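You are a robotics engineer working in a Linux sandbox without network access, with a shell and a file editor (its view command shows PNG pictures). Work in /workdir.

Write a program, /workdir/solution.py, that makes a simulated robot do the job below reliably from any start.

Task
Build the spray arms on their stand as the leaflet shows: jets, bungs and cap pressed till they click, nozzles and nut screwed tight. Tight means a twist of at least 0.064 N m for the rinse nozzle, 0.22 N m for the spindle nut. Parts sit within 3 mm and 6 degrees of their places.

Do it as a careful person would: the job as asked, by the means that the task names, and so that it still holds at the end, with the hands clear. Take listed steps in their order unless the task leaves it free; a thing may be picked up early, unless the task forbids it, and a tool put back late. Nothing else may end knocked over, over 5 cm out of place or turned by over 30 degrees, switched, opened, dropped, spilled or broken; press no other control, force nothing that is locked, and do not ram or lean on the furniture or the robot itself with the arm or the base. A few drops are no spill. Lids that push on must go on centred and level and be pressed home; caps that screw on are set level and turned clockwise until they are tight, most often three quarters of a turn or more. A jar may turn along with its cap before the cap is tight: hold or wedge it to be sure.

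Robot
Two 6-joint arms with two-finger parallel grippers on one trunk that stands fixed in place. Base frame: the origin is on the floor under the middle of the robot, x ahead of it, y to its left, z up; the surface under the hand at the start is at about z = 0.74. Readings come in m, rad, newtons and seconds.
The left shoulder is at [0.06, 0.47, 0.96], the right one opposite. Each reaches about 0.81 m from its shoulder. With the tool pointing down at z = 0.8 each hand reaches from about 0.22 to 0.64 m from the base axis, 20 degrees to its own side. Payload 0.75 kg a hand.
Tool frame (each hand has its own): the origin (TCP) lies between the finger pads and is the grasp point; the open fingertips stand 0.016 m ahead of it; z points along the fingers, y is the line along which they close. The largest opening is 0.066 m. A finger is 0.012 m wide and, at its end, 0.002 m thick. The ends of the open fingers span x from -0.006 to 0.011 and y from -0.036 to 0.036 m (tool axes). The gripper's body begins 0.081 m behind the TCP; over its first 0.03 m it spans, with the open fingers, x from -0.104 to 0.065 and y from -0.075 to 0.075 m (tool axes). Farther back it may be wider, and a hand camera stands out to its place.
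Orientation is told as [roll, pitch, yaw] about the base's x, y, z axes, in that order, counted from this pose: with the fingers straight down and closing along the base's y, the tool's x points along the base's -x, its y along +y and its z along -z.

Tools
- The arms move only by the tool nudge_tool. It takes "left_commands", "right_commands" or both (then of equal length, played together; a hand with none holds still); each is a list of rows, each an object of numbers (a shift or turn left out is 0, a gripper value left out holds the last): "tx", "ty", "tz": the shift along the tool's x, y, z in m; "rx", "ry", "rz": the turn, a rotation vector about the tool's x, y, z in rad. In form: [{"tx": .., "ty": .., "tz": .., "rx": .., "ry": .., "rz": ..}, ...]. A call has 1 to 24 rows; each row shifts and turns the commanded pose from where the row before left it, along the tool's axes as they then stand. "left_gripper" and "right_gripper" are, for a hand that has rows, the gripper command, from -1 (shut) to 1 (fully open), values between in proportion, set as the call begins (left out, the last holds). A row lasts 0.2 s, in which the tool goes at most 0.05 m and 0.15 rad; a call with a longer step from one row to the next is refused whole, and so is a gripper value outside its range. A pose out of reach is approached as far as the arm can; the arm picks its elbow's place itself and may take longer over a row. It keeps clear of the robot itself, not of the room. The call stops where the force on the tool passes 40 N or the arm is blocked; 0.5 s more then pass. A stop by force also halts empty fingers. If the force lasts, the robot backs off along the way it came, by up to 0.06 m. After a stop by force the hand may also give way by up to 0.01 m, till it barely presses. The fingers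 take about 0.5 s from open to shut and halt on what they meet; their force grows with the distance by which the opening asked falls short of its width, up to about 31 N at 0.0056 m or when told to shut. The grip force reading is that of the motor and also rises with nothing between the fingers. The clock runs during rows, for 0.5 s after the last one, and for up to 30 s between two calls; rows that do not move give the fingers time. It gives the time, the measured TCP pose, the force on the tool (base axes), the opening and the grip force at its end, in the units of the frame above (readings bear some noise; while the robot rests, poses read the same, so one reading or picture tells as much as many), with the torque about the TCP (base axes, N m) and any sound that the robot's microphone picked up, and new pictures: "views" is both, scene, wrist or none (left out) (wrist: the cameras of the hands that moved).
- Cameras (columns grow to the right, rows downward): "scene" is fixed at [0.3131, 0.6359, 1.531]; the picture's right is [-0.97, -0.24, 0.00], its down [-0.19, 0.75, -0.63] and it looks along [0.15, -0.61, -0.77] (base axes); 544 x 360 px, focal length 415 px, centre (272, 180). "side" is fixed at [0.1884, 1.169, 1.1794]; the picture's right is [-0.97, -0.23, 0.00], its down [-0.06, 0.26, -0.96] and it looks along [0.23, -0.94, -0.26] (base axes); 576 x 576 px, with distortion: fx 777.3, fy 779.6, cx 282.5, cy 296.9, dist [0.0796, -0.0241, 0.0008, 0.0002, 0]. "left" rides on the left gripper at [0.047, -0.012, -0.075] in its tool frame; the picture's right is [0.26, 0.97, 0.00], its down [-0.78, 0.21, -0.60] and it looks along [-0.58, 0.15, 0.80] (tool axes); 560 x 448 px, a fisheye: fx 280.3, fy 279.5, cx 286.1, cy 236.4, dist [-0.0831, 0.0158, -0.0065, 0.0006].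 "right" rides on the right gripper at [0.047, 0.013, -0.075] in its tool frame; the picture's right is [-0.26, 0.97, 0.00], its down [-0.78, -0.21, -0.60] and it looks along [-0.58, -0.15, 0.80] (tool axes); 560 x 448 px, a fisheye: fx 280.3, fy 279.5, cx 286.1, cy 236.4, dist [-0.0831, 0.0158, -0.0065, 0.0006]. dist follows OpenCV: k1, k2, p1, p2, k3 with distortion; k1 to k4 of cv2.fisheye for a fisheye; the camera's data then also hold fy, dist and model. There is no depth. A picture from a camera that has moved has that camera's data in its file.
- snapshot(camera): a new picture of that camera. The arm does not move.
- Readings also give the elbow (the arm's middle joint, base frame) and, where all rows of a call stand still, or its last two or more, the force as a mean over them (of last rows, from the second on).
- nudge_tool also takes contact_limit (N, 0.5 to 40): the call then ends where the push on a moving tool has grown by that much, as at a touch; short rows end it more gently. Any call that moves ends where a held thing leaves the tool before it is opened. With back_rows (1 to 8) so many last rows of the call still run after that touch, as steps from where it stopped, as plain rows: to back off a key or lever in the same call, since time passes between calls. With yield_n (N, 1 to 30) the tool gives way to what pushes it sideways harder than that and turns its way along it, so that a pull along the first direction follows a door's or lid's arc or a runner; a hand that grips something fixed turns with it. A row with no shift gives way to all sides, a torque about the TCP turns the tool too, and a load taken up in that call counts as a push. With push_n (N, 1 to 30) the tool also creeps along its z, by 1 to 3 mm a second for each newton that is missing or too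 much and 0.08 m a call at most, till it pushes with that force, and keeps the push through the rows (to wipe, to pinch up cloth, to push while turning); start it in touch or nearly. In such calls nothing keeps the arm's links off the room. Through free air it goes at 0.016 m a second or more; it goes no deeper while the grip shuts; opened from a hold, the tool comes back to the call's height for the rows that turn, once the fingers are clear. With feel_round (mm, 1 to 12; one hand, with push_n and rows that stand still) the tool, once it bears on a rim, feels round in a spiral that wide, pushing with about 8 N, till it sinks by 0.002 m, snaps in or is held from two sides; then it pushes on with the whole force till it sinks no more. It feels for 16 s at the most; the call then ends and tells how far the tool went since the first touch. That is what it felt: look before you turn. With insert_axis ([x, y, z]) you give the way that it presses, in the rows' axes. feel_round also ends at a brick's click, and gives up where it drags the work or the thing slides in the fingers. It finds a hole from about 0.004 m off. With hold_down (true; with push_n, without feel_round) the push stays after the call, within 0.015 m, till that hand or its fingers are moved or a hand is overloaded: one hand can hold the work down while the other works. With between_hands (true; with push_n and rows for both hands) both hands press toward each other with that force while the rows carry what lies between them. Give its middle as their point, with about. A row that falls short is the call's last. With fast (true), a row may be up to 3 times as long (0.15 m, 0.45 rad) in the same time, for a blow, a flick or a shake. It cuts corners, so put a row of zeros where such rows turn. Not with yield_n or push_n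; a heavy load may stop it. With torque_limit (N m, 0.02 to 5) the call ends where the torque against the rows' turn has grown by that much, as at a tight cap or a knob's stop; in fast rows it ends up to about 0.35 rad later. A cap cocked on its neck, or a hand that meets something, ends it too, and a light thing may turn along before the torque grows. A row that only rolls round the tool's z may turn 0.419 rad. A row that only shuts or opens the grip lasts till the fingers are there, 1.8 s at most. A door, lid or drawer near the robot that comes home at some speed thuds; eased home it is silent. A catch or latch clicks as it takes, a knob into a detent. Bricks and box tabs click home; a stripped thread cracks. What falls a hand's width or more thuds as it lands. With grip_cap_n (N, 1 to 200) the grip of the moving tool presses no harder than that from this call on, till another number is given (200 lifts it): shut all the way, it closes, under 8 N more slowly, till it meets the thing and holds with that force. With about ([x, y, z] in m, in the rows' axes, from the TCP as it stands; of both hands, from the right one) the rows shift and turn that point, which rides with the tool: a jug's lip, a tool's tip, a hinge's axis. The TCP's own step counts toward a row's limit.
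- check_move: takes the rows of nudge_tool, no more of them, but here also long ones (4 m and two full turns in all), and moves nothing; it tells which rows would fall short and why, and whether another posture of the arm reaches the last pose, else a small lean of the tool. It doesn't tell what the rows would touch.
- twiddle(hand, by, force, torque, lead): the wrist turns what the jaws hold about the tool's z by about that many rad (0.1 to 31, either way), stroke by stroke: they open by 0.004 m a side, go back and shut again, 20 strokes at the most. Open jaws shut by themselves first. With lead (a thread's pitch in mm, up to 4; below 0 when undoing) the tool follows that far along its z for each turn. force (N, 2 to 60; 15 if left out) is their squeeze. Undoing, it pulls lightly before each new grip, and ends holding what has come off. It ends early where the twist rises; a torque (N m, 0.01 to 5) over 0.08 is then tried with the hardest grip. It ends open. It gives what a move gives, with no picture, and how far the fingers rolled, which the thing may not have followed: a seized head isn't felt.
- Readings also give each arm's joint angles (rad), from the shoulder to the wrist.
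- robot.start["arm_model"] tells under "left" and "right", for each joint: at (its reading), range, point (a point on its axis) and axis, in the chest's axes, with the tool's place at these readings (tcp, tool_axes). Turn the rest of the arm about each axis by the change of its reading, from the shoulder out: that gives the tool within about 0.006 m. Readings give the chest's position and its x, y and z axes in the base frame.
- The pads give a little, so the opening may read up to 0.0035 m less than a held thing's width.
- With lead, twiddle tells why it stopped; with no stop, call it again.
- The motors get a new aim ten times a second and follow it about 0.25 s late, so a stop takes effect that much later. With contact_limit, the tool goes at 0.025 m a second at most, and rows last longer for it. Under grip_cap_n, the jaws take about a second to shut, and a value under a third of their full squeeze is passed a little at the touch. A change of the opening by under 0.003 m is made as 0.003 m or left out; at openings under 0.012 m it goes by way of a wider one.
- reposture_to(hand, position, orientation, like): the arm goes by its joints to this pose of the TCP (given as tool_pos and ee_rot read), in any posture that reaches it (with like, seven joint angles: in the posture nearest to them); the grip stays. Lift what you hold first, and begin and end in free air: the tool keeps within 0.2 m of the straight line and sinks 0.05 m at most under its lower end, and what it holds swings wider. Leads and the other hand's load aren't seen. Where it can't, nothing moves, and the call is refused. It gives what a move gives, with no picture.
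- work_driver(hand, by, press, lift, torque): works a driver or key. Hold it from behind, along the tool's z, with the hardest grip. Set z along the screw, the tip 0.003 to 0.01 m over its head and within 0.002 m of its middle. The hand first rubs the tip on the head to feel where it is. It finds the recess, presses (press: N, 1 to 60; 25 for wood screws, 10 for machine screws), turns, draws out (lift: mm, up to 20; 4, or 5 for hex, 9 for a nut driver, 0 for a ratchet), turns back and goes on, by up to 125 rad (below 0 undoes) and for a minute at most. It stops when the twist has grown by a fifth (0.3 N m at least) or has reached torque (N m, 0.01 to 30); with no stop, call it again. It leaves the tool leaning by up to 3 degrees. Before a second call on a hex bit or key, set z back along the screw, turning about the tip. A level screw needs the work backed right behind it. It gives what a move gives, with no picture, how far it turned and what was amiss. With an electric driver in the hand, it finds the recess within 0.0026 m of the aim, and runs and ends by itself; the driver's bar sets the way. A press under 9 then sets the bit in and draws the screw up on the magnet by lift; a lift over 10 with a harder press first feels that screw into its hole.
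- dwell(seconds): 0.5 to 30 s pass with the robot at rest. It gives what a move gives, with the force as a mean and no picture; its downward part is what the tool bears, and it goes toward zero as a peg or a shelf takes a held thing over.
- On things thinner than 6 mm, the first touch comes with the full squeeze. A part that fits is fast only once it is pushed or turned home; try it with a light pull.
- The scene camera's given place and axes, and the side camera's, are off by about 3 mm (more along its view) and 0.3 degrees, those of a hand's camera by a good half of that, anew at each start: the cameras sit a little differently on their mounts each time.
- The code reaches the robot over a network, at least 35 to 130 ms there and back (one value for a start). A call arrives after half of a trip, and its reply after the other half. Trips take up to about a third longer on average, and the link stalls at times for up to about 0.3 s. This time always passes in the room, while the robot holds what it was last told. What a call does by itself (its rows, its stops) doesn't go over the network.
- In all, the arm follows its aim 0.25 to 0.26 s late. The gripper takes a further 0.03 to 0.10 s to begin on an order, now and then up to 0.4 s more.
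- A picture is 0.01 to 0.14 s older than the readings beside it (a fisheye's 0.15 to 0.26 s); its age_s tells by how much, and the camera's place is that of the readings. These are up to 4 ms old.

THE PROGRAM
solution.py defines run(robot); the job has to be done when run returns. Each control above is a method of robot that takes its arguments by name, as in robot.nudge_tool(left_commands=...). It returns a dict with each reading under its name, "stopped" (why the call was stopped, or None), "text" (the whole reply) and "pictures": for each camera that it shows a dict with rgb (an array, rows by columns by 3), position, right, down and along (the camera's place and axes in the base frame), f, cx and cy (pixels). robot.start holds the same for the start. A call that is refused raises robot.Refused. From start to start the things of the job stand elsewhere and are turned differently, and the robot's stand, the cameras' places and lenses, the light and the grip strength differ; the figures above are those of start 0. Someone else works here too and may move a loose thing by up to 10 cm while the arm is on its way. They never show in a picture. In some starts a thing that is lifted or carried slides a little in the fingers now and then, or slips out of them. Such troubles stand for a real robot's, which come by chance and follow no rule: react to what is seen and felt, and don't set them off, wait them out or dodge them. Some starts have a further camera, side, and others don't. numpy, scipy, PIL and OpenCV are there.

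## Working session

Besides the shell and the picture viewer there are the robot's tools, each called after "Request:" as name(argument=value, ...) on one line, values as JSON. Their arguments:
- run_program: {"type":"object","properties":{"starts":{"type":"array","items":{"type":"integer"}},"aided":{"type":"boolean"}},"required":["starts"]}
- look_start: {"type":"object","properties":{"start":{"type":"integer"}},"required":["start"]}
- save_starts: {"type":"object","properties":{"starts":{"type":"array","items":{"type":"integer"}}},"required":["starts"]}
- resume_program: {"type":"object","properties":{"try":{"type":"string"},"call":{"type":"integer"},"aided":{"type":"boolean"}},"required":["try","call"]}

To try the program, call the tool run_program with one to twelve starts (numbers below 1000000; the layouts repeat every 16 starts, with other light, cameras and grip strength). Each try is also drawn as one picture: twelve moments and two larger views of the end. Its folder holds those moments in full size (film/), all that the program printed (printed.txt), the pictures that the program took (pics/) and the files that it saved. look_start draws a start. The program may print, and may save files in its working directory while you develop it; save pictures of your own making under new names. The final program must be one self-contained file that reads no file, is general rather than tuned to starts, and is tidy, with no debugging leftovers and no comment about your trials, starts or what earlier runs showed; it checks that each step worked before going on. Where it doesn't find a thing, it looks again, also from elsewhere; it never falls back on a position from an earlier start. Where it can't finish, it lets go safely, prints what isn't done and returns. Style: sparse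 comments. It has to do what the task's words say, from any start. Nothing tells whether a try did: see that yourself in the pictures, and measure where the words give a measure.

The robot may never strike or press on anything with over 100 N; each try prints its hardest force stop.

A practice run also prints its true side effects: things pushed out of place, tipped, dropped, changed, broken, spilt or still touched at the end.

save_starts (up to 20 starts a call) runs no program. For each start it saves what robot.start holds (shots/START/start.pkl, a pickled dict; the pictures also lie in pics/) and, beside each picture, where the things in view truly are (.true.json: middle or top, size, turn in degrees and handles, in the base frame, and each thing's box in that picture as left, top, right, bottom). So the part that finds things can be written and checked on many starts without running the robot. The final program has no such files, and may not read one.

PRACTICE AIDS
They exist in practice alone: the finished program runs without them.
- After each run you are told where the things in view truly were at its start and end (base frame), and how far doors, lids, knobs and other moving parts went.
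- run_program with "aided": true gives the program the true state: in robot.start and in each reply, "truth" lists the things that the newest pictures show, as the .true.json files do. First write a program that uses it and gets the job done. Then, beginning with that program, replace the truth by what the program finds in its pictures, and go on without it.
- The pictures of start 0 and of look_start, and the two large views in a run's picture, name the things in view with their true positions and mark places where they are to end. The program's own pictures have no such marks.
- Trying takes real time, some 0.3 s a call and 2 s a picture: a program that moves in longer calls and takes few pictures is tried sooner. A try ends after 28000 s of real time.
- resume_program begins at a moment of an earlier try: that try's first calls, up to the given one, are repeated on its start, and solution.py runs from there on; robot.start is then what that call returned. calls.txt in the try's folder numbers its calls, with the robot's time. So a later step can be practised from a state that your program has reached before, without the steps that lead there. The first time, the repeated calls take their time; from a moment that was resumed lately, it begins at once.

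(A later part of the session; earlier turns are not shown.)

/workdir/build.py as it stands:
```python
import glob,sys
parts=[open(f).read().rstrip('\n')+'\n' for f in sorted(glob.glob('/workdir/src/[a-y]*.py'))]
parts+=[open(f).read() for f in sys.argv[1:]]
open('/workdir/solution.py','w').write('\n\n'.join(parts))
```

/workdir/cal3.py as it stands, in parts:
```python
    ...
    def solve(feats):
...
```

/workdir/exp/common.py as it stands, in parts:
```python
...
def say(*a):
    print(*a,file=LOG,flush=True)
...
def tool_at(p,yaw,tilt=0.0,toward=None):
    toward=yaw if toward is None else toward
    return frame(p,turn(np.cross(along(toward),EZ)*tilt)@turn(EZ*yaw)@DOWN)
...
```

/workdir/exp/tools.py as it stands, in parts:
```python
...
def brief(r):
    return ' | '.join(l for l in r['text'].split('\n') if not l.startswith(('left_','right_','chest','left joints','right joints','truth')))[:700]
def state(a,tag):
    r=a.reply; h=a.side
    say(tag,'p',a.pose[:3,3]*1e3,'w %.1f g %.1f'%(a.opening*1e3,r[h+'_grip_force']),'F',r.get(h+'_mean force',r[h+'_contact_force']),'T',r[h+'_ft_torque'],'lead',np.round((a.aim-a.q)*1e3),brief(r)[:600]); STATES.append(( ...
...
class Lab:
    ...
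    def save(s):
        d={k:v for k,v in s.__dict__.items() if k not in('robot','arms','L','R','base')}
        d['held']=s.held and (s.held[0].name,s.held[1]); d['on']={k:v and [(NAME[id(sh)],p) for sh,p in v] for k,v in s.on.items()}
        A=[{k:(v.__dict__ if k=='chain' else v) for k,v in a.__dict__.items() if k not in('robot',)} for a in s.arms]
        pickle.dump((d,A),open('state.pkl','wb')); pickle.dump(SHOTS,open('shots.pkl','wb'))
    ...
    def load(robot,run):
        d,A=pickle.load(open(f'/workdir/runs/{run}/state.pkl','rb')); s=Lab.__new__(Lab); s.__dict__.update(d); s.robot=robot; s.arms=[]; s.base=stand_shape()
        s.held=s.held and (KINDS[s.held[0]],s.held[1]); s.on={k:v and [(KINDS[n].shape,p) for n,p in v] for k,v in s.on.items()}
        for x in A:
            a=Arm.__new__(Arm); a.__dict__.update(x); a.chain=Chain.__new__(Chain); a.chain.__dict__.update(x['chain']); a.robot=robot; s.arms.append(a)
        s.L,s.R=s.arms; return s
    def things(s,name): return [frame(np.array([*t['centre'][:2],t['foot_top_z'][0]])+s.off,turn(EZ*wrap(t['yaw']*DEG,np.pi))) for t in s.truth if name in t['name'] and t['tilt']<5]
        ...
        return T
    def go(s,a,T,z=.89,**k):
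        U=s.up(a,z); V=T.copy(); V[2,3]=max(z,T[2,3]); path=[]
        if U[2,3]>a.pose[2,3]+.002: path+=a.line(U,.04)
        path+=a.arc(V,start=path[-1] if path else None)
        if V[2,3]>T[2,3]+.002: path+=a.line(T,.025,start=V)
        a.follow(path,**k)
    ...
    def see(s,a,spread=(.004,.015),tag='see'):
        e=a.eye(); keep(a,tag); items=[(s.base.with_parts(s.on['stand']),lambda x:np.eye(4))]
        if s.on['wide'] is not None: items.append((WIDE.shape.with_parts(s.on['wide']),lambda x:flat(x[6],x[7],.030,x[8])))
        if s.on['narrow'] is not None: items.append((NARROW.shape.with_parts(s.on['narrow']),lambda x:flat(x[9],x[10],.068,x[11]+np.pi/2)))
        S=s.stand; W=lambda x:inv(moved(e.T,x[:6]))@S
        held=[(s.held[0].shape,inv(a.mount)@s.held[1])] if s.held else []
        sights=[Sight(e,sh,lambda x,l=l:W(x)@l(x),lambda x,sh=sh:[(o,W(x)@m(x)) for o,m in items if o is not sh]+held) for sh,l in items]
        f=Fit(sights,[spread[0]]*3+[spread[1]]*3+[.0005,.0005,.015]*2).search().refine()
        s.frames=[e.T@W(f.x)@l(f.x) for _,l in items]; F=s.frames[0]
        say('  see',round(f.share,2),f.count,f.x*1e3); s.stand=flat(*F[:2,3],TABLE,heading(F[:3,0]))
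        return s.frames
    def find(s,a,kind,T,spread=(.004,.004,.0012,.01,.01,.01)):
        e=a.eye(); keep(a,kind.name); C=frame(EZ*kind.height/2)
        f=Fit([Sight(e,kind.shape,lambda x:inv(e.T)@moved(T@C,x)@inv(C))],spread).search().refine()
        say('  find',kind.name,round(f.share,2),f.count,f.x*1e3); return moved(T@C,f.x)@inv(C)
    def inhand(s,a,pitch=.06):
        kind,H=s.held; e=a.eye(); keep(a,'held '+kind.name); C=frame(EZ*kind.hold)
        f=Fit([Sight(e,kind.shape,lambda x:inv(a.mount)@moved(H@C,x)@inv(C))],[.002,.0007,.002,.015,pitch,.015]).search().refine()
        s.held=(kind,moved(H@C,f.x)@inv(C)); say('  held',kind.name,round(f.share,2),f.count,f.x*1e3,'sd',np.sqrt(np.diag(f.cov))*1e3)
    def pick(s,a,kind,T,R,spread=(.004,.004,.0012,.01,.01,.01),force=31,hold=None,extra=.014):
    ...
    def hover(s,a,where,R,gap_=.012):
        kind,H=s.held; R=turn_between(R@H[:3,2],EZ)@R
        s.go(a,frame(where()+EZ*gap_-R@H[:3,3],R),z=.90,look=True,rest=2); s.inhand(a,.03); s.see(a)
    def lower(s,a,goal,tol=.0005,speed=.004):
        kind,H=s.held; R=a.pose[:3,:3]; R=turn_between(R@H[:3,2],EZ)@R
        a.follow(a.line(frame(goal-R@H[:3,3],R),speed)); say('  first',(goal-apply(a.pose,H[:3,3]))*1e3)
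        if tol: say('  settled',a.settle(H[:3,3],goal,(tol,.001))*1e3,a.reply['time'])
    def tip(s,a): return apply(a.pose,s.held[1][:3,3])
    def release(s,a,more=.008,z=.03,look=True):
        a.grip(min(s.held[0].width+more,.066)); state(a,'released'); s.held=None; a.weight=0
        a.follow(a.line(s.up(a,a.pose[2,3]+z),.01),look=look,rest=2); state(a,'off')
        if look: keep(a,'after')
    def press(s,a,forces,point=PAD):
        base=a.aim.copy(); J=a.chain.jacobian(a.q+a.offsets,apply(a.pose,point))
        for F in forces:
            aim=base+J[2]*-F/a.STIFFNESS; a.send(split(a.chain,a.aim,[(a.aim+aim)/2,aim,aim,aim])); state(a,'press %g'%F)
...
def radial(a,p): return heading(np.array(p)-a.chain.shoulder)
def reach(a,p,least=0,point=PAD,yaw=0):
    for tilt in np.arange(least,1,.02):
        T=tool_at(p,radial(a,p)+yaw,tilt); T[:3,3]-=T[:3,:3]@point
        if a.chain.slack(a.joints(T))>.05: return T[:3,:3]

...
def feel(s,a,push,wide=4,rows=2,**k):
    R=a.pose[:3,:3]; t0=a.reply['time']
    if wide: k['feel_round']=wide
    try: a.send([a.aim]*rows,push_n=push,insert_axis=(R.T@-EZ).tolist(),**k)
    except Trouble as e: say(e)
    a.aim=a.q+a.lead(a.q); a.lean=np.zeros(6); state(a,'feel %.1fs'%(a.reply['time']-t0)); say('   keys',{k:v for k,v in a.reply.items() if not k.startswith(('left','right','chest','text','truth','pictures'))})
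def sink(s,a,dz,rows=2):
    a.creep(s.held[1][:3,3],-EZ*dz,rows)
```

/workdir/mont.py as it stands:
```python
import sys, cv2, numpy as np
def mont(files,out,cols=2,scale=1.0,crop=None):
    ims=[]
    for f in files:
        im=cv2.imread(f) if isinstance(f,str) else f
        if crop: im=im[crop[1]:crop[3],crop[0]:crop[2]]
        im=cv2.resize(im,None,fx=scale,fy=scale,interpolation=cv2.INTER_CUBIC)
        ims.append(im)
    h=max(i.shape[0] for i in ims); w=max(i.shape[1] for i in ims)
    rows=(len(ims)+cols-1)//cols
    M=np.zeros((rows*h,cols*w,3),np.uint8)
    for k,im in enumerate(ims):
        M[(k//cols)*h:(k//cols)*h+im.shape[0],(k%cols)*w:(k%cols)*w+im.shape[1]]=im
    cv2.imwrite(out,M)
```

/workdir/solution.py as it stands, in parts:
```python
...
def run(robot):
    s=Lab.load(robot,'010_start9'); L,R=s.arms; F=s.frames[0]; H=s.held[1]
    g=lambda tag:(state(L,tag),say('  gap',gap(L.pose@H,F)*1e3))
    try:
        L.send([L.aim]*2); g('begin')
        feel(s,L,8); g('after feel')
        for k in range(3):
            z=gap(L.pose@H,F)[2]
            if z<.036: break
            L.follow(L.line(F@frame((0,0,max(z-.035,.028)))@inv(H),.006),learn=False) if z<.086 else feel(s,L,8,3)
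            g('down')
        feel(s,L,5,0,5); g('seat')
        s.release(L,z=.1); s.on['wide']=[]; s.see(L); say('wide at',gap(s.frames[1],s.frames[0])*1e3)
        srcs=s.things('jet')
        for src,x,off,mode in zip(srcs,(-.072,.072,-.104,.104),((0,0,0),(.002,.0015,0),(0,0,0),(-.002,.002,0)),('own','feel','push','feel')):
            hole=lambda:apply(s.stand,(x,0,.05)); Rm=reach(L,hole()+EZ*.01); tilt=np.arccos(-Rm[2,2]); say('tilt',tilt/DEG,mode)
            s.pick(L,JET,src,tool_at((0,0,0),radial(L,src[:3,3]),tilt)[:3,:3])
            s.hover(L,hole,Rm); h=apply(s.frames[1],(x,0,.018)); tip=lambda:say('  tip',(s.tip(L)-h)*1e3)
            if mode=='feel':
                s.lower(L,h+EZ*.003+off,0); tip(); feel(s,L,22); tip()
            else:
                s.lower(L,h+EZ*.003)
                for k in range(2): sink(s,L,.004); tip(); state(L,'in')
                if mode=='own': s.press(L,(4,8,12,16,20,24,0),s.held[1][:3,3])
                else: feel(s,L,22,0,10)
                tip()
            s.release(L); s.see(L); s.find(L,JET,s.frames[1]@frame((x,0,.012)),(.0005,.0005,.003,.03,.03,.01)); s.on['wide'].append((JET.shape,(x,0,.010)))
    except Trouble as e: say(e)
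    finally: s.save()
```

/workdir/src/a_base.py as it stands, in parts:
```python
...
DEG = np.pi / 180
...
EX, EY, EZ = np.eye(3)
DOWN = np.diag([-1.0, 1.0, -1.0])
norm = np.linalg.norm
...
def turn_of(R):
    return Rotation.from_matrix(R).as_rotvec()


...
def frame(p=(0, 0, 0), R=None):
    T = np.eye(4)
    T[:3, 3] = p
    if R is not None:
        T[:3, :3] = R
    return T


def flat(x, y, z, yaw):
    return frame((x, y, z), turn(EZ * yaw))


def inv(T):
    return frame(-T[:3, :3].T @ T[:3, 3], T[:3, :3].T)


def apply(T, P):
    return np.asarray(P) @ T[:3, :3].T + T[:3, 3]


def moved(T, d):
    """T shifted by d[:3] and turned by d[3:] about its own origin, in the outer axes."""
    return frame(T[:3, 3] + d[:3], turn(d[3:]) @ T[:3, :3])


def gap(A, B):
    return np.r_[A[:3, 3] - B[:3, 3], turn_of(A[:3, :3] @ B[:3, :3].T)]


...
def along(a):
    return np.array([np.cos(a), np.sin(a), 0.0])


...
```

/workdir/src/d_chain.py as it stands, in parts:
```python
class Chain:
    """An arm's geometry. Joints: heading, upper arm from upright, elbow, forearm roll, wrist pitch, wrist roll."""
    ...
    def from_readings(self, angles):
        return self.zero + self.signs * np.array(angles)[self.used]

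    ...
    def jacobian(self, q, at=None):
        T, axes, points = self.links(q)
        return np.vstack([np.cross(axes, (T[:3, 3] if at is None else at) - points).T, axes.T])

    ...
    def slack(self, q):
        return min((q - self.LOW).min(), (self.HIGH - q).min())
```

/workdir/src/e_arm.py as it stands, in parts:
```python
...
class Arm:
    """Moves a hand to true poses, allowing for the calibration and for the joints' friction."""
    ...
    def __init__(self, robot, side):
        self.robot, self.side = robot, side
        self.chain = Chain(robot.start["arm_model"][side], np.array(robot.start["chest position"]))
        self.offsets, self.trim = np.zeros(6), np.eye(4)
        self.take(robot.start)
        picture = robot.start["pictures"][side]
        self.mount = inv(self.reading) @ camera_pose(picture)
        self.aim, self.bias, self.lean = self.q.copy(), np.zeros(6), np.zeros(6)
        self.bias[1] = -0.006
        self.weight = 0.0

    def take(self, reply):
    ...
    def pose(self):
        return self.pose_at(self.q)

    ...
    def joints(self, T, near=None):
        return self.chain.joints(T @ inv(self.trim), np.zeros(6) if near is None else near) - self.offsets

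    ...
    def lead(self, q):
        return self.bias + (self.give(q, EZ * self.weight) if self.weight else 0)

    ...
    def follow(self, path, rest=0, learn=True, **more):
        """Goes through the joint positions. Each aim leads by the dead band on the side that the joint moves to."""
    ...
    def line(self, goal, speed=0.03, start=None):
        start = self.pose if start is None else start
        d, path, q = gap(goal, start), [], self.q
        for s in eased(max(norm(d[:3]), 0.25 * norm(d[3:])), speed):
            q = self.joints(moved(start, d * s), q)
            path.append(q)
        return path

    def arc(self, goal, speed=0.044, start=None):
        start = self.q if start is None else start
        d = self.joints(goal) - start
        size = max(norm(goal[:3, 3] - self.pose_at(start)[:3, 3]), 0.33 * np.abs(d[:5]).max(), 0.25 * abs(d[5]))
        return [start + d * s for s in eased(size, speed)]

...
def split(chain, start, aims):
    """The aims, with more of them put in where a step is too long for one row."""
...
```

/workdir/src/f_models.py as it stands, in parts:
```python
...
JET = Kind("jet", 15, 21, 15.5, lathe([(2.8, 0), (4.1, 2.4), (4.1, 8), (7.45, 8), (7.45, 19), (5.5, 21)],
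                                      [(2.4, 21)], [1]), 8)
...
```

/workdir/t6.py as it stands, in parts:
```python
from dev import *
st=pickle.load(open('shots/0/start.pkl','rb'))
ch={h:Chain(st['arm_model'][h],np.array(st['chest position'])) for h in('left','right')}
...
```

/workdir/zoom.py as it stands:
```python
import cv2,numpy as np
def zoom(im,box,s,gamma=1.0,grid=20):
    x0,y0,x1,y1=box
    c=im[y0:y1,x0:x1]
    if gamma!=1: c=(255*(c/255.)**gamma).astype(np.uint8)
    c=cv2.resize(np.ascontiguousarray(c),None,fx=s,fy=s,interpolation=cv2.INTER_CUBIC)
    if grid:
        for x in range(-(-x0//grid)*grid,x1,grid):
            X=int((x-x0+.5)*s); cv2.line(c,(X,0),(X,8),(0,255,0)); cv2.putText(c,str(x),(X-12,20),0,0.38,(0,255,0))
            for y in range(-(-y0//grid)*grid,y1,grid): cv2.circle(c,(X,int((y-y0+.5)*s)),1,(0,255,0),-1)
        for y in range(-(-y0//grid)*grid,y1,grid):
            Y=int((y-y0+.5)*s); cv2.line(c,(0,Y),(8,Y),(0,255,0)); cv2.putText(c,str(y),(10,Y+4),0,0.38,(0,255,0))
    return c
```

```bash
cd /workdir
cat >> exp/tools.py <<'E'
def resync(a,q=None):
    q=a.q if q is None else q; aim=q+a.lead(q); T=a.chain.pose(aim); t0=a.reply['time']
    r=a.robot.reposture_to(hand=a.side,position=T[:3,3].tolist(),orientation=Rotation.from_matrix(T[:3,:3]@DOWN.T).as_euler('xyz').tolist(),like=list(a.reply[a.side+'_joint angles']))
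    a.take(r); a.aim=aim; a.lean=np.zeros(6); state(a,'resync %.1fs'%(r['time']-t0))
E
sed -i "s/; say('   keys'.*$//" exp/tools.py
cat > exp/e5.py <<'E'
def run(robot):
    s=Lab.load(robot,'010_start9'); L,R=s.arms; F=s.frames[0]; H=s.held[1]
    g=lambda tag:(state(L,tag),say('  gap',gap(L.pose@H,F)*1e3))
    try:
        feel(s,L,8); g('after feel')
        if gap(L.pose@H,F)[2]>.035: feel(s,L,8,2); g('again')
        if not L.reply['stopped']: resync(L)
        s.release(L,z=.11); s.on['wide']=[]; s.see(L); say('wide at',gap(s.frames[1],s.frames[0])*1e3)
        srcs=s.things('jet')
        for src,x,off,mode in zip(srcs,(-.072,.072,-.104,.104),((0,0,0),(.002,.0015,0),(0,0,0),(-.002,.002,0)),('own','feel','push','feel')):
            hole=lambda:apply(s.stand,(x,0,.05)); Rm=reach(L,hole()+EZ*.01); tilt=np.arccos(-Rm[2,2]); say('tilt',tilt/DEG,mode)
            s.pick(L,JET,src,tool_at((0,0,0),radial(L,src[:3,3]),tilt)[:3,:3])
            s.hover(L,hole,Rm); h=apply(s.frames[1],(x,0,.018)); tip=lambda:say('  tip',(s.tip(L)-h)*1e3)
            if mode=='feel':
                s.lower(L,h+EZ*.005+off,0); tip(); feel(s,L,22); tip()
            else:
                s.lower(L,h+EZ*.005)
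                for k in range(2): sink(s,L,.005); tip(); state(L,'in')
                if mode=='own': s.press(L,(4,8,12,16,20,24,0),s.held[1][:3,3])
                else: feel(s,L,22,0,10)
                tip()
            if mode!='own' and not L.reply['stopped']: resync(L)
            s.release(L); s.see(L); s.find(L,JET,s.frames[1]@frame((x,0,.012)),(.0005,.0005,.003,.03,.03,.01)); s.on['wide'].append((JET.shape,(x,0,.010)))
    except (Trouble,robot.Refused) as e: say(e)
    finally: s.save()
E
python3 - <<'E'
s=open('/workdir/exp/tools.py').read()
s=s.replace("flat(x[6],x[7],.030,x[8])","flat(x[6],x[7],.032+x[12],x[8])").replace("flat(x[9],x[10],.068,x[11]+np.pi/2)","flat(x[9],x[10],.070+x[13],x[11]+np.pi/2)").replace("[.0005,.0005,.015]*2)","[.0005,.0005,.015]*2+[.002]*2)")
s=s.replace("def go(s,a,T,z=.89","def go(s,a,T,z=.90").replace("z=.90,look=True,rest=2); s.inhand(a,.03)","z=.915,look=True,rest=2); s.inhand(a,.03)")
s=s.replace("'chest',","'chest','stops so',")
open('/workdir/exp/tools.py','w').write(s)
E
python3 build.py exp/common.py exp/tools.py exp/e5.py
```

```text
(no output)
```

Request:
resume_program(try="010_start9", call=59, aided=true)

```text
start 9: the program ran to its end; ended at 282 s after 81 calls; force stops 1, the hardest at 40 N; side effects: none; picture: runs/012_start9/film.png
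truly, at the start (base frame, m): spindle stand middle [0.493, -0.007, 0.801], turned 9.0 degrees; wide wash arm middle [0.44, 0.332, 0.753], turned 0.0 degrees; narrow rinse arm middle [0.434, -0.34, 0.751], turned -1.0 degrees; bearing ring middle [0.435, -0.221, 0.755], turned 89.0 degrees; bearing ring middle [0.435, -0.275, 0.755], turned 89.0 degrees; spacer sleeve middle [0.504, -0.165, 0.75], turned -171.0 degrees; wash jet middle [0.467, 0.394, 0.747], turned 14.0 degrees; wash jet middle [0.365, 0.22, 0.756], turned 90.0 degrees; wash jet middle [0.415, 0.265, 0.756], turned 90.0 degrees; wash jet middle [0.415, 0.22, 0.756], turned 90.0 degrees; wash jet middle [0.463, 0.292, 0.751], turned 8.0 degrees; wash jet middle [0.465, 0.22, 0.756], turned 90.0 degrees; end bung middle [0.52, 0.265, 0.756], turned 90.0 degrees; end bung middle [0.527, 0.193, 0.754], turned -164.0 degrees; rinse nozzle middle [0.401, -0.421, 0.75], turned 157.0 degrees; rinse nozzle middle [0.395, -0.161, 0.75], turned -148.0 degrees
truly, at the end (base frame, m): spindle stand middle [0.362, -0.004, 0.801], turned 7.0 degrees; wide wash arm middle [0.362, -0.004, 0.781], turned 7.0 degrees; narrow rinse arm middle [0.434, -0.34, 0.751], turned -1.0 degrees; bearing ring middle [0.362, -0.003, 0.768], turned 103.0 degrees; bearing ring middle [0.435, -0.275, 0.755], turned 89.0 degrees; spacer sleeve middle [0.504, -0.165, 0.75], turned -171.0 degrees; wash jet middle [0.467, 0.394, 0.747], turned 14.0 degrees; wash jet middle [0.291, -0.012, 0.794], turned 60.0 degrees; wash jet middle [0.434, 0.005, 0.793], turned 73.0 degrees; wash jet middle [0.259, -0.016, 0.793], turned 58.0 degrees; wash jet middle [0.464, 0.289, 0.752], turned -46.0 degrees; wash jet middle [0.465, 0.008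, 0.794], turned 74.0 degrees; end bung middle [0.519, 0.265, 0.756], turned 90.0 degrees; end bung middle [0.526, 0.192, 0.754], turned -164.0 degrees; rinse nozzle middle [0.401, -0.421, 0.75], turned 157.0 degrees; rinse nozzle middle [0.395, -0.161, 0.75], turned -148.0 degrees
```

```bash
cd /workdir && cat runs/012_start9/log.txt | grep -v "^gripped\|^lifted\|held jet" | cut -c1-330
```

```text
feel 11.8s p [373.5  -12.01 805.41] w 32.0 g 28.4 F [-1.44, 1.09, 2.52] T [0.05, 0.07, 0.0] lead [ -1. -14.   2.   4.  -5.  -4.] time: 106.4 | the left tool went since the first touch: [-0.0032, 0.0024, -0.0729]
after feel p [373.5  -12.01 805.41] w 32.0 g 28.4 F [-1.44, 1.09, 2.52] T [0.05, 0.07, 0.0] lead [ -1. -14.   2.   4.  -5.  -4.] time: 106.4 | the left tool went since the first touch: [-0.0032, 0.0024, -0.0729]
  gap [ -0.77   1.94  45.89 -20.97 -13.52  -8.76]
feel 18.6s p [374.37 -11.98 789.28] w 32.0 g 27.7 F [-1.12, -0.47, 6.46] T [0.05, -0.06, -0.09] lead [ -1. -14.   2.   4.  -5.  -4.] time: 125.0 | the left tool went since the first touch: [0.0001, 0.0, -0.0001]
again p [374.37 -11.98 789.28] w 32.0 g 27.7 F [-1.12, -0.47, 6.46] T [0.05, -0.06, -0.09] lead [ -1. -14.   2.   4.  -5.  -4.] time: 125.0 | the left tool went since the first touch: [0.0001, 0.0, -0.0001]
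  gap [  0.17   1.94  29.75 -21.12 -16.58   5.09]
resync 0.8s p [374.1  -11.72 789.26] w 32.0 g 28.4 F [0.4, -0.5, 6.3] T [0.12, 0.09, -0.04] lead [ -1. -12.  -1.   3.  -4.  -1.] time: 125.8
released p [373.97 -11.79 787.99] w 39.8 g 0.1 F [0.86, -1.58, 1.28] T [0.05, 0.04, 0.04] lead [ -0. -12.  -5.   3.   2.  -0.] time: 127.1
off p [371.19  -8.87 880.41] w 39.8 g 0.1 F [0.37, -0.94, -1.66] T [-0.07, -0.05, -0.01] lead [  2. -43.  -3.  -0.  -6.  -1.] time: 130.6
  see 0.88 537 [ 1.42 -1.06  1.91  2.27  4.42 -2.07 -0.56  0.19 -4.11  0.    0.    0.   -0.46  0.  ]
wide at [-0.72  0.2  31.54  0.02 -0.01 -4.11]
tilt 0.0 own
  find jet 0.96 69 [ 3.54  1.2  -0.5  -0.29 -2.57  0.  ]
  first [ 3.93 -2.47  3.98]
  settled [ 2.71 -1.72  3.71]
  see 0.83 352 [-0.33 -0.69  0.75 -0.92 -2.75 -1.63 -0.8   0.32 -1.7   0.    0.    0.   -2.02  0.  ]
  first [ 1.8  -3.24  5.69]
  settled [ 0.37 -2.64  0.94] 157.4
  tip [-0.78  2.6  -0.18]
in p [298.38 -18.53 810.96] w 13.7 g 28.6 F [-2.3, 4.3, 4.1] T [0.08, 0.01, -0.01] lead [ -4.   2. -22.   1.   5.   1.] time: 158.4
  tip [-0.05  0.65 -0.02]
in p [298.99 -20.51 811.13] w 13.7 g 27.5 F [-3.3, 7.6, 9.6] T [0.05, -0.01, 0.0] lead [ -1.   8. -14.  -4.  -2.   1.] time: 159.5
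press 4 p [299.11 -20.61 811.18] w 13.7 g 28.2 F [-2.21, 4.82, 13.95] T [0.17, 0.09, 0.0] lead [-1. 14. -6. -4. -4.  1.] time: 160.9
press 8 p [299.69 -21.56 810.53] w 13.7 g 28.3 F [-1.1, 2.47, 17.52] T [-0.01, -0.02, 0.0] lead [-2. 19.  3. -2. -2.  1.] time: 162.3
press 12 p [299.92 -21.89 810.15] w 13.7 g 28.1 F [0.35, 0.14, 19.54] T [0.13, 0.1, 0.01] lead [-2. 27.  7. -2.  1.  4.] time: 163.7
press 16 p [300.11 -22.03 809.91] w 13.7 g 28.4 F [1.22, -1.95, 21.86] T [0.1, 0.03, 0.01] lead [-3. 35. 12. -2.  3. -3.] time: 165.1
press 20 p [299.85 -21.44 803.25] w 13.7 g 28.1 F [1.81, -3.2, 22.32] T [-0.19, -0.12, -0.05] lead [-1. 32. 15. -6. 11. -5.] time: 166.5
press 24 p [299.78 -21.21 803.22] w 13.7 g 28.3 F [2.83, -4.71, 27.62] T [-0.04, -0.16, -0.09] lead [-2. 41. 19. -5. 12. -6.] time: 167.9
press 0 p [299.36 -21.42 802.98] w 13.7 g 28.0 F [1.9, -4.4, 3.4] T [-0.18, -0.12, -0.05] lead [ -2.  -9. -10.  -1.  10.  -2.] time: 169.3
  tip [ 0.25 -0.26 -8.17]
released p [297.28 -21.82 803.12] w 23.8 g 0.0 F [1.73, -3.73, 2.07] T [-0.08, -0.09, -0.01] lead [  1.  -9. -11.  -0.   8.  -2.] time: 170.3
off p [295.64 -17.57 823.13] w 23.8 g 0.0 F [0.19, -1.27, -2.12] T [-0.05, -0.03, -0.01] lead [ -0. -34. -24.   1.  12.  -2.] time: 172.4
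  see 0.84 389 [-0.22  0.54  1.13 -0.58 -3.74  0.68  0.07  0.55 -0.57  0.    0.    0.   -2.06  0.  ]
  find jet 0.82 58 [ 0.29 -0.02 -0.74 -3.55  3.1   0.  ]
tilt 5.729577951308201 feel
  find jet 0.94 67 [ 4.05  0.65 -0.21 -3.57 -1.9   0.  ]
  first [ 1.2   0.92 -0.26]
  settled [0.63 0.67 0.1 ]
  see 0.74 272 [-1.33 -0.41  1.19  1.1  -0.68  1.59  0.29  0.23 -1.68  0.    0.    0.   -1.38  0.  ]
  first [ 2.39 -0.29  1.56]
  tip [-0.39  1.79  3.44]
the left arm was stopped: stopped in row 2 (left hand): it sank and bears again, or is held from two sides; the commanded pose is now the measured one
feel 9.9s p [444.4   -6.37 804.99] w 13.7 g 28.7 F [-0.6, -0.84, 8.78] T [0.06, 0.1, -0.04] lead [ -1. -18.  -6.   1.  -2.  -1.] time: 202.0 | the left tool went since the first touch: [-0.0002, -0.0005, -0.0012] | heard: snap | stopped in row 2 (left hand): it sank and bears again, or is held from two sides; the commanded pose 
  tip [ 0.19 -0.62 -8.18]
released p [443.57  -6.67 805.73] w 23.8 g 0.1 F [-1.0, 1.03, 1.26] T [0.12, 0.07, 0.01] lead [ -0. -18.  -3.   3.  -7.  -1.] time: 203.0
off p [442.16  -5.13 828.83] w 23.8 g 0.0 F [0.75, -1.11, -1.72] T [-0.06, -0.01, 0.0] lead [  1. -40. -11.   2.  -2.  -3.] time: 205.0
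  see 0.81 289 [ 0.66  0.55  1.24 -1.96  0.58 -0.53  0.53 -0.06  0.22  0.    0.    0.   -1.37  0.  ]
  find jet 0.9 65 [ 0.17  0.02 -1.66 -0.87  0.92  0.  ]
tilt 0.0 push
  find jet 0.99 70 [ 3.17  0.61 -0.38 -1.11 -2.32 -0.  ]
  first [-1.02  1.41 -3.64]
  settled [ 0.04  1.39 -0.8 ]
  see 0.8 441 [-0.44  0.38  2.06 -1.74 -0.57 -5.63 -0.85 -0.1  -0.97  0.    0.    0.   -0.52  0.  ]
  first [-0.71  0.49 -0.78]
  settled [-0.88  0.35  0.65] 231.8
  tip [ 0.69 -1.58  0.06]
in p [269.32 -29.03 814.79] w 13.7 g 28.8 F [-1.0, 1.8, 1.6] T [0.08, -0.03, -0.01] lead [ -4.   1. -14.   1.   2.   0.] time: 232.8
  tip [ 0.15 -0.33 -7.43]
in p [268.91 -28.1  807.26] w 13.7 g 28.2 F [-2.1, 4.3, 0.8] T [-0.01, -0.04, -0.02] lead [ -4.  -4. -15.   1.   1.   0.] time: 233.8
feel 2.6s p [270.39 -30.47 803.75] w 13.7 g 28.2 F [-4.26, 10.6, 18.2] T [0.14, 0.09, 0.02] lead [ -2. -15.  -6.   0.  -2.   1.] time: 236.4 | heard: snap
  tip [  1.77  -3.11 -10.99]
resync 0.9s p [269.94 -30.34 803.53] w 13.7 g 28.4 F [0.1, 2.0, 0.5] T [-0.14, -0.02, -0.01] lead [ -1. -17.  -4.  -2.  -6.   4.] time: 237.3
released p [270.16 -30.65 803.13] w 23.8 g 0.0 F [0.47, -0.75, 0.42] T [0.01, 0.07, 0.01] lead [ -1. -17.  -6.  -2.  -1.   5.] time: 238.3
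off p [269.24 -28.75 827.26] w 23.8 g 0.0 F [0.36, -1.31, -2.25] T [-0.05, -0.05, 0.01] lead [ -0. -36. -14.  -3.   1.   4.] time: 240.3
  see 0.83 408 [-0.46  0.4   2.27 -1.49 -1.68  1.89 -0.74 -0.05  6.62  0.    0.    0.   -0.68  0.  ]
  find jet 0.85 60 [ 0.11 -0.17 -2.31 -0.47 -8.04 -0.  ]
tilt 10.313240312354806 feel
  find jet 0.93 66 [ 2.71  0.34 -0.27 -0.86 -1.06  0.  ]
  first [-0.73  1.34 -1.4 ]
  settled [-0.45  0.19  0.01]
  see 0.87 303 [-0.93  0.64  1.39 -2.36  0.04  6.06  0.48  0.02  5.11  0.    0.    0.   -0.76  0.  ]
  first [ 2.48 -0.55  1.84]
  tip [-4.48  2.55  3.16]
feel 18.8s p [475.33  -2.4  807.34] w 13.7 g 27.7 F [-0.15, -0.62, 8.08] T [-0.03, 0.02, 0.03] lead [ -1. -17.  -6.  -1.  -4.   1.] time: 278.5 | the left tool went since the first touch: [-0.0013, 0.0014, -0.0001]
  tip [-1.17 -0.15 -6.76]
resync 0.9s p [475.83  -3.03 807.19] w 13.7 g 28.0 F [2.1, -1.7, 3.8] T [0.09, 0.07, -0.03] lead [ -1. -19.  -3.  -1.  -2.  -0.] time: 279.4
released p [475.39  -2.7  806.86] w 23.8 g 0.0 F [-0.27, 0.7, 0.72] T [0.02, -0.02, 0.0] lead [ -1. -21.   1.  -1.  -7.   1.] time: 280.4
off p [473.59  -1.81 827.69] w 23.8 g 0.2 F [1.49, -1.46, -2.04] T [-0.06, -0.05, 0.0] lead [ -1. -44.  -8.   2.  -3.  -4.] time: 282.4
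  see 0.84 303 [ 0.68  0.03  1.49 -0.4   1.2  -0.88 -0.15  0.19 -7.31  0.    0.    0.   -0.82  0.  ]
  find jet 0.89 66 [ 0.2  -0.09 -0.96  7.2   4.08  0.  ]
```

```bash
cd /workdir
grep "^gripped\|^lifted" runs/012_start9/log.txt | cut -c1-170
cat > exp/e6.py <<'E'
def run(robot):
    arms=[Arm(robot,s) for s in('left','right')]; rng=np.random.default_rng(int(abs(robot.start['left_tool_pos'][0])*1e5)); D=[]
    for a,sg in zip(arms,(1,-1)): a.follow(a.arc(tool_at((0.3,sg*0.33,0.97),0)))
    def both(paths,tag,rest=0):
        kw={}
        for a,p in zip(arms,paths):
            p=split(a.chain,a.aim,p); last=a.chain.pose(a.aim); rows=[]
            for q in p:
                T=a.chain.pose(q); st=inv(last)@T; rows.append(dict(zip(("tx","ty","tz","rx","ry","rz"),np.r_[st[:3,3],turn_of(st[:3,:3])].tolist()))); last=T
            kw[a.side+'_commands']=rows
        n=max(map(len,kw.values()))+rest
        for k in kw: kw[k]+=[{'tx':0.}]*(n-len(kw[k]))
        for f in range(0,n,24): r=robot.nudge_tool(**{k:v[f:f+24] for k,v in kw.items()})
        for a,p in zip(arms,paths):
            q0,a0=a.q,a.aim; a.take(r); a.aim=p[-1]; D.append(dict(side=a.side,tag=tag,q0=q0,a0=a0,q=a.q,aim=a.aim,F=r[a.side+'_contact_force'],T=r[a.side+'_ft_torque'],raw=a.chain.from_readings(r[a.side+'_joint angles']),note=brief(r),t=r['time']))
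    def shift(a,v,n):
        J=a.chain.jacobian(a.aim)[:3,:3]; dq=np.r_[np.linalg.solve(J,v),0,0,0]; return [a.aim+dq*(k+1)/n for k in range(n)]
    for k in range(9):
        G=[]
        for a,sg in zip(arms,(1,-1)):
            while 1:
                az=-sg*rng.uniform(-.2,.45); tilt=rng.uniform(0,.6); r=rng.uniform(.36,.58)+.15*np.sin(tilt)*(k%2); T=tool_at(a.chain.shoulder*(1,1,0)+along(az)*r+EZ*rng.uniform(.90,.93),az+rng.uniform(-.7,.7),tilt*(k%2),az+rng.uniform(-.5,.5)); q=a.joints(T)
                if a.chain.slack(q)>.1 and abs(q[4])>.35 and T[0,3]<.58: break
            G.append(T)
        both([a.arc(T,start=a.aim) for a,T in zip(arms,G)],'go')
        both([a.line(moved(T,np.r_[0,0,-.03,0,0,0]),.012,start=T) for a,T in zip(arms,G)],'down')
        for i in range(5): both([shift(a,-EZ*.001,1) for a in arms],'d1')
        for i in range(9): both([shift(a,EZ*.002,1) for a in arms],'u2')
        for i in range(5): both([shift(a,along(a.q[0])*.001+along(a.q[0]+np.pi/2)*.001,1) for a in arms],'o1')
        for i in range(6): both([shift(a,-along(a.q[0])*.0015-along(a.q[0]+np.pi/2)*.0015,1) for a in arms],'i1')
    pickle.dump(D,open('D.pkl','wb'))
E
python3 build.py exp/common.py exp/tools.py exp/e6.py
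```

```text
gripped p [376.9  210.8  768.45] w 17.2 g 27.9 F [0.8, -0.75, -0.77] T [0.05, 0.02, 0.03] lead [  2. -32.  -2.   4.  -9.   2.] time: 143.8
lifted p [374.31 213.65 793.39] w 13.7 g 28.4 F [0.48, -0.52, -2.16] T [-0.04, -0.06, -0.02] lead [ -0. -30.  -8.   3.   0.  -6.] time: 145.8
gripped p [429.73 254.57 771.59] w 13.7 g 27.9 F [-2.54, 1.19, 1.4] T [0.05, 0.11, 0.0] lead [  0.  -6. -11.   1.  -1.  -3.] time: 181.6
lifted p [429.12 254.36 800.83] w 13.7 g 28.0 F [0.89, -1.11, -2.17] T [-0.01, 0.02, 0.02] lead [  1. -28. -13.  -0.   6.  -0.] time: 183.6
gripped p [428.1  209.01 772.24] w 13.7 g 28.2 F [1.83, -1.51, -0.39] T [-0.04, -0.07, -0.01] lead [ -0. -24.  -6.  -2.  -4.  -0.] time: 217.9
lifted p [427.41 209.   802.7 ] w 13.7 g 28.1 F [0.31, -0.41, -2.26] T [-0.05, -0.1, 0.01] lead [  0. -29. -12.  -2.  -2.  -4.] time: 219.9
gripped p [477.49 209.5  771.7 ] w 13.7 g 27.9 F [1.38, -0.9, -0.43] T [0.06, 0.06, -0.04] lead [ -0. -31.   3.   4.  -5.  -7.] time: 250.4
lifted p [477.13 209.43 798.88] w 13.7 g 27.7 F [0.41, -0.39, -2.1] T [-0.04, -0.07, 0.02] lead [  0. -36.  -7.   3.  -1.  -4.] time: 252.4
```

Request:
run_program(starts=[9,16])

```text
start 9: the program ran to its end; ended at 226 s after 245 calls; force stops 0; side effects: none; picture: runs/013_start9/film.png
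truly, at the start (base frame, m): spindle stand middle [0.493, -0.007, 0.801], turned 9.0 degrees; wide wash arm middle [0.44, 0.332, 0.753], turned 0.0 degrees; narrow rinse arm middle [0.434, -0.34, 0.751], turned -1.0 degrees; bearing ring middle [0.435, -0.221, 0.755], turned 89.0 degrees; bearing ring middle [0.435, -0.275, 0.755], turned 89.0 degrees; spacer sleeve middle [0.504, -0.165, 0.75], turned -171.0 degrees; wash jet middle [0.467, 0.394, 0.747], turned 14.0 degrees; wash jet middle [0.365, 0.22, 0.756], turned 90.0 degrees; wash jet middle [0.415, 0.265, 0.756], turned 90.0 degrees; wash jet middle [0.415, 0.22, 0.756], turned 90.0 degrees; wash jet middle [0.463, 0.292, 0.751], turned 8.0 degrees; wash jet middle [0.465, 0.22, 0.756], turned 90.0 degrees; end bung middle [0.52, 0.265, 0.756], turned 90.0 degrees; end bung middle [0.527, 0.193, 0.754], turned -164.0 degrees; rinse nozzle middle [0.401, -0.421, 0.75], turned 157.0 degrees; rinse nozzle middle [0.395, -0.161, 0.75], turned -148.0 degrees
truly, at the end (base frame, m): spindle stand middle [0.493, -0.007, 0.801], turned 9.0 degrees; wide wash arm middle [0.44, 0.332, 0.753], turned 0.0 degrees; narrow rinse arm middle [0.434, -0.34, 0.751], turned -1.0 degrees; bearing ring middle [0.435, -0.221, 0.755], turned 89.0 degrees; bearing ring middle [0.435, -0.275, 0.755], turned 89.0 degrees; spacer sleeve middle [0.504, -0.165, 0.75], turned -171.0 degrees; wash jet middle [0.467, 0.394, 0.747], turned 14.0 degrees; wash jet middle [0.365, 0.22, 0.756], turned 90.0 degrees; wash jet middle [0.415, 0.265, 0.756], turned 90.0 degrees; wash jet middle [0.415, 0.22, 0.756], turned 90.0 degrees; wash jet middle [0.463, 0.292, 0.751], turned 8.0 degrees; wash jet middle [0.465, 0.22, 0.756], turned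 90.0 degrees; end bung middle [0.52, 0.265, 0.756], turned 90.0 degrees; end bung middle [0.527, 0.193, 0.754], turned -164.0 degrees; rinse nozzle middle [0.401, -0.421, 0.75], turned 157.0 degrees; rinse nozzle middle [0.395, -0.161, 0.75], turned -148.0 degrees

start 16: the program ran to its end; ended at 212 s after 245 calls; force stops 0; side effects: none; picture: runs/013_start16/film.png
truly, at the start (base frame, m): spindle stand middle [0.46, -0.044, 0.801], turned -90.0 degrees; wide wash arm middle [0.446, 0.291, 0.753], turned 0.0 degrees; narrow rinse arm middle [0.44, -0.387, 0.751], turned 0.0 degrees; bearing ring middle [0.44, -0.268, 0.755], turned 90.0 degrees; bearing ring middle [0.44, -0.322, 0.755], turned 90.0 degrees; spacer sleeve middle [0.366, -0.335, 0.754], turned 13.0 degrees; wash jet middle [0.333, 0.218, 0.751], turned -66.0 degrees; wash jet middle [0.371, 0.179, 0.756], turned 90.0 degrees; wash jet middle [0.4, 0.249, 0.751], turned -153.0 degrees; wash jet middle [0.421, 0.179, 0.756], turned 90.0 degrees; wash jet middle [0.45, 0.223, 0.751], turned -123.0 degrees; wash jet middle [0.471, 0.179, 0.756], turned 90.0 degrees; end bung middle [0.508, 0.24, 0.754], turned -103.0 degrees; end bung middle [0.524, 0.112, 0.75], turned 56.0 degrees; rinse nozzle middle [0.284, -0.188, 0.75], turned 81.0 degrees; rinse nozzle middle [0.385, -0.449, 0.749], turned -178.0 degrees
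truly, at the end (base frame, m): spindle stand middle [0.46, -0.044, 0.801], turned -90.0 degrees; wide wash arm middle [0.446, 0.291, 0.753], turned 0.0 degrees; narrow rinse arm middle [0.44, -0.387, 0.751], turned 0.0 degrees; bearing ring middle [0.44, -0.268, 0.755], turned 90.0 degrees; bearing ring middle [0.44, -0.322, 0.755], turned 90.0 degrees; spacer sleeve middle [0.366, -0.335, 0.754], turned 13.0 degrees; wash jet middle [0.333, 0.218, 0.751], turned -66.0 degrees; wash jet middle [0.371, 0.179, 0.756], turned 90.0 degrees; wash jet middle [0.4, 0.249, 0.751], turned -153.0 degrees; wash jet middle [0.421, 0.179, 0.756], turned 90.0 degrees; wash jet middle [0.45, 0.223, 0.751], turned -123.0 degrees; wash jet middle [0.471, 0.179, 0.756], turned 90.0 degrees; end bung middle [0.508, 0.24, 0.754], turned -103.0 degrees; end bung middle [0.524, 0.112, 0.75], turned 56.0 degrees; rinse nozzle middle [0.284, -0.188, 0.75], turned 81.0 degrees; rinse nozzle middle [0.385, -0.449, 0.749], turned -178.0 degrees
```

```bash
cd /workdir; cat plot.py | head -30; cat > t7.py <<'E'
from dev import *
st=pickle.load(open('shots/0/start.pkl','rb'))
ch={h:Chain(st['arm_model'][h],np.array(st['chest position'])) for h in('left','right')}
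W,Hh=1500,1000; im=np.full((Hh,W,3),255,np.uint8)
for row,(run,side) in enumerate([('013_start9','left'),('013_start9','right'),('013_start16','left'),('013_start16','right')]):
    D=[d for d in pickle.load(open(f'runs/{run}/D.pkl','rb')) if d['side']==side]
    y0=row*250+90
    for v in range(-50,31,10): cv2.line(im,(0,y0-v*3),(W,y0-v*3),(0,0,0) if v==0 else (225,225,225))
    for j,c in ((0,(0,160,0)),(1,(0,0,255)),(2,(255,0,0)),(4,(0,160,220))):
        P=np.array([(10+i*6,y0-(d['aim']-d['q'])[j]*3e3) for i,d in enumerate(D)]).astype(np.int32); cv2.polylines(im,[P],False,c,1,cv2.LINE_AA)
    for i,d in enumerate(D):
        if d['tag']=='go':
            T=ch[side].pose(d['q']); w=T[:3,3]-.2*T[:3,2]-ch[side].shoulder
            cv2.line(im,(10+i*6,y0-90),(10+i*6,y0+150),(150,150,150)); cv2.putText(im,'w%.2f b%.2f'%(norm(w[:2]),d['q'][2]),(14+i*6,y0-75),0,.4,(0,0,0))
    print({d['note'].split('|',1)[-1][:80] for d in D if '|' in d['note']})
cv2.imwrite('v/fr.png',im)
E
python3 t7.py
```

```text
import numpy as np, cv2
COL=[(200,0,0),(0,0,220),(0,150,0),(200,0,200),(0,160,200),(150,150,0),(0,0,0)]
def panel(series,title='',w=620,h=260,lines=True):
    im=np.full((h,w,3),255,np.uint8)
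    X=np.concatenate([np.asarray(s[0],float) for s in series]);Y=np.concatenate([np.asarray(s[1],float) for s in series])
    x0,x1,y0,y1=X.min(),X.max()+1e-9,Y.min(),Y.max()+1e-9
    f=lambda x,y:(int(55+(x-x0)/(x1-x0)*(w-65)),int(h-22-(y-y0)/(y1-y0)*(h-40)))
    for v in np.linspace(y0,y1,5):
        cv2.line(im,f(x0,v),f(x1,v),(225,225,225)); cv2.putText(im,'%.3g'%v,(0,f(x0,v)[1]),0,0.4,(0,0,0))
    for v in np.linspace(x0,x1,5): cv2.putText(im,'%.3g'%v,(f(v,y0)[0]-20,h-4),0,0.4,(0,0,0))
    if y0<0<y1: cv2.line(im,f(x0,0),f(x1,0),(150,150,150))
    for k,(x,y) in enumerate(series):
        P=[f(a,b) for a,b in zip(x,y)]
        for p in P: cv2.circle(im,p,2,COL[k%7],-1)
        if lines: cv2.polylines(im,[np.array(P)],False,COL[k%7],1,cv2.LINE_AA)
    cv2.putText(im,title,(60,12),0,0.45,(0,0,0))
    return im
set()
set()
set()
set()
```

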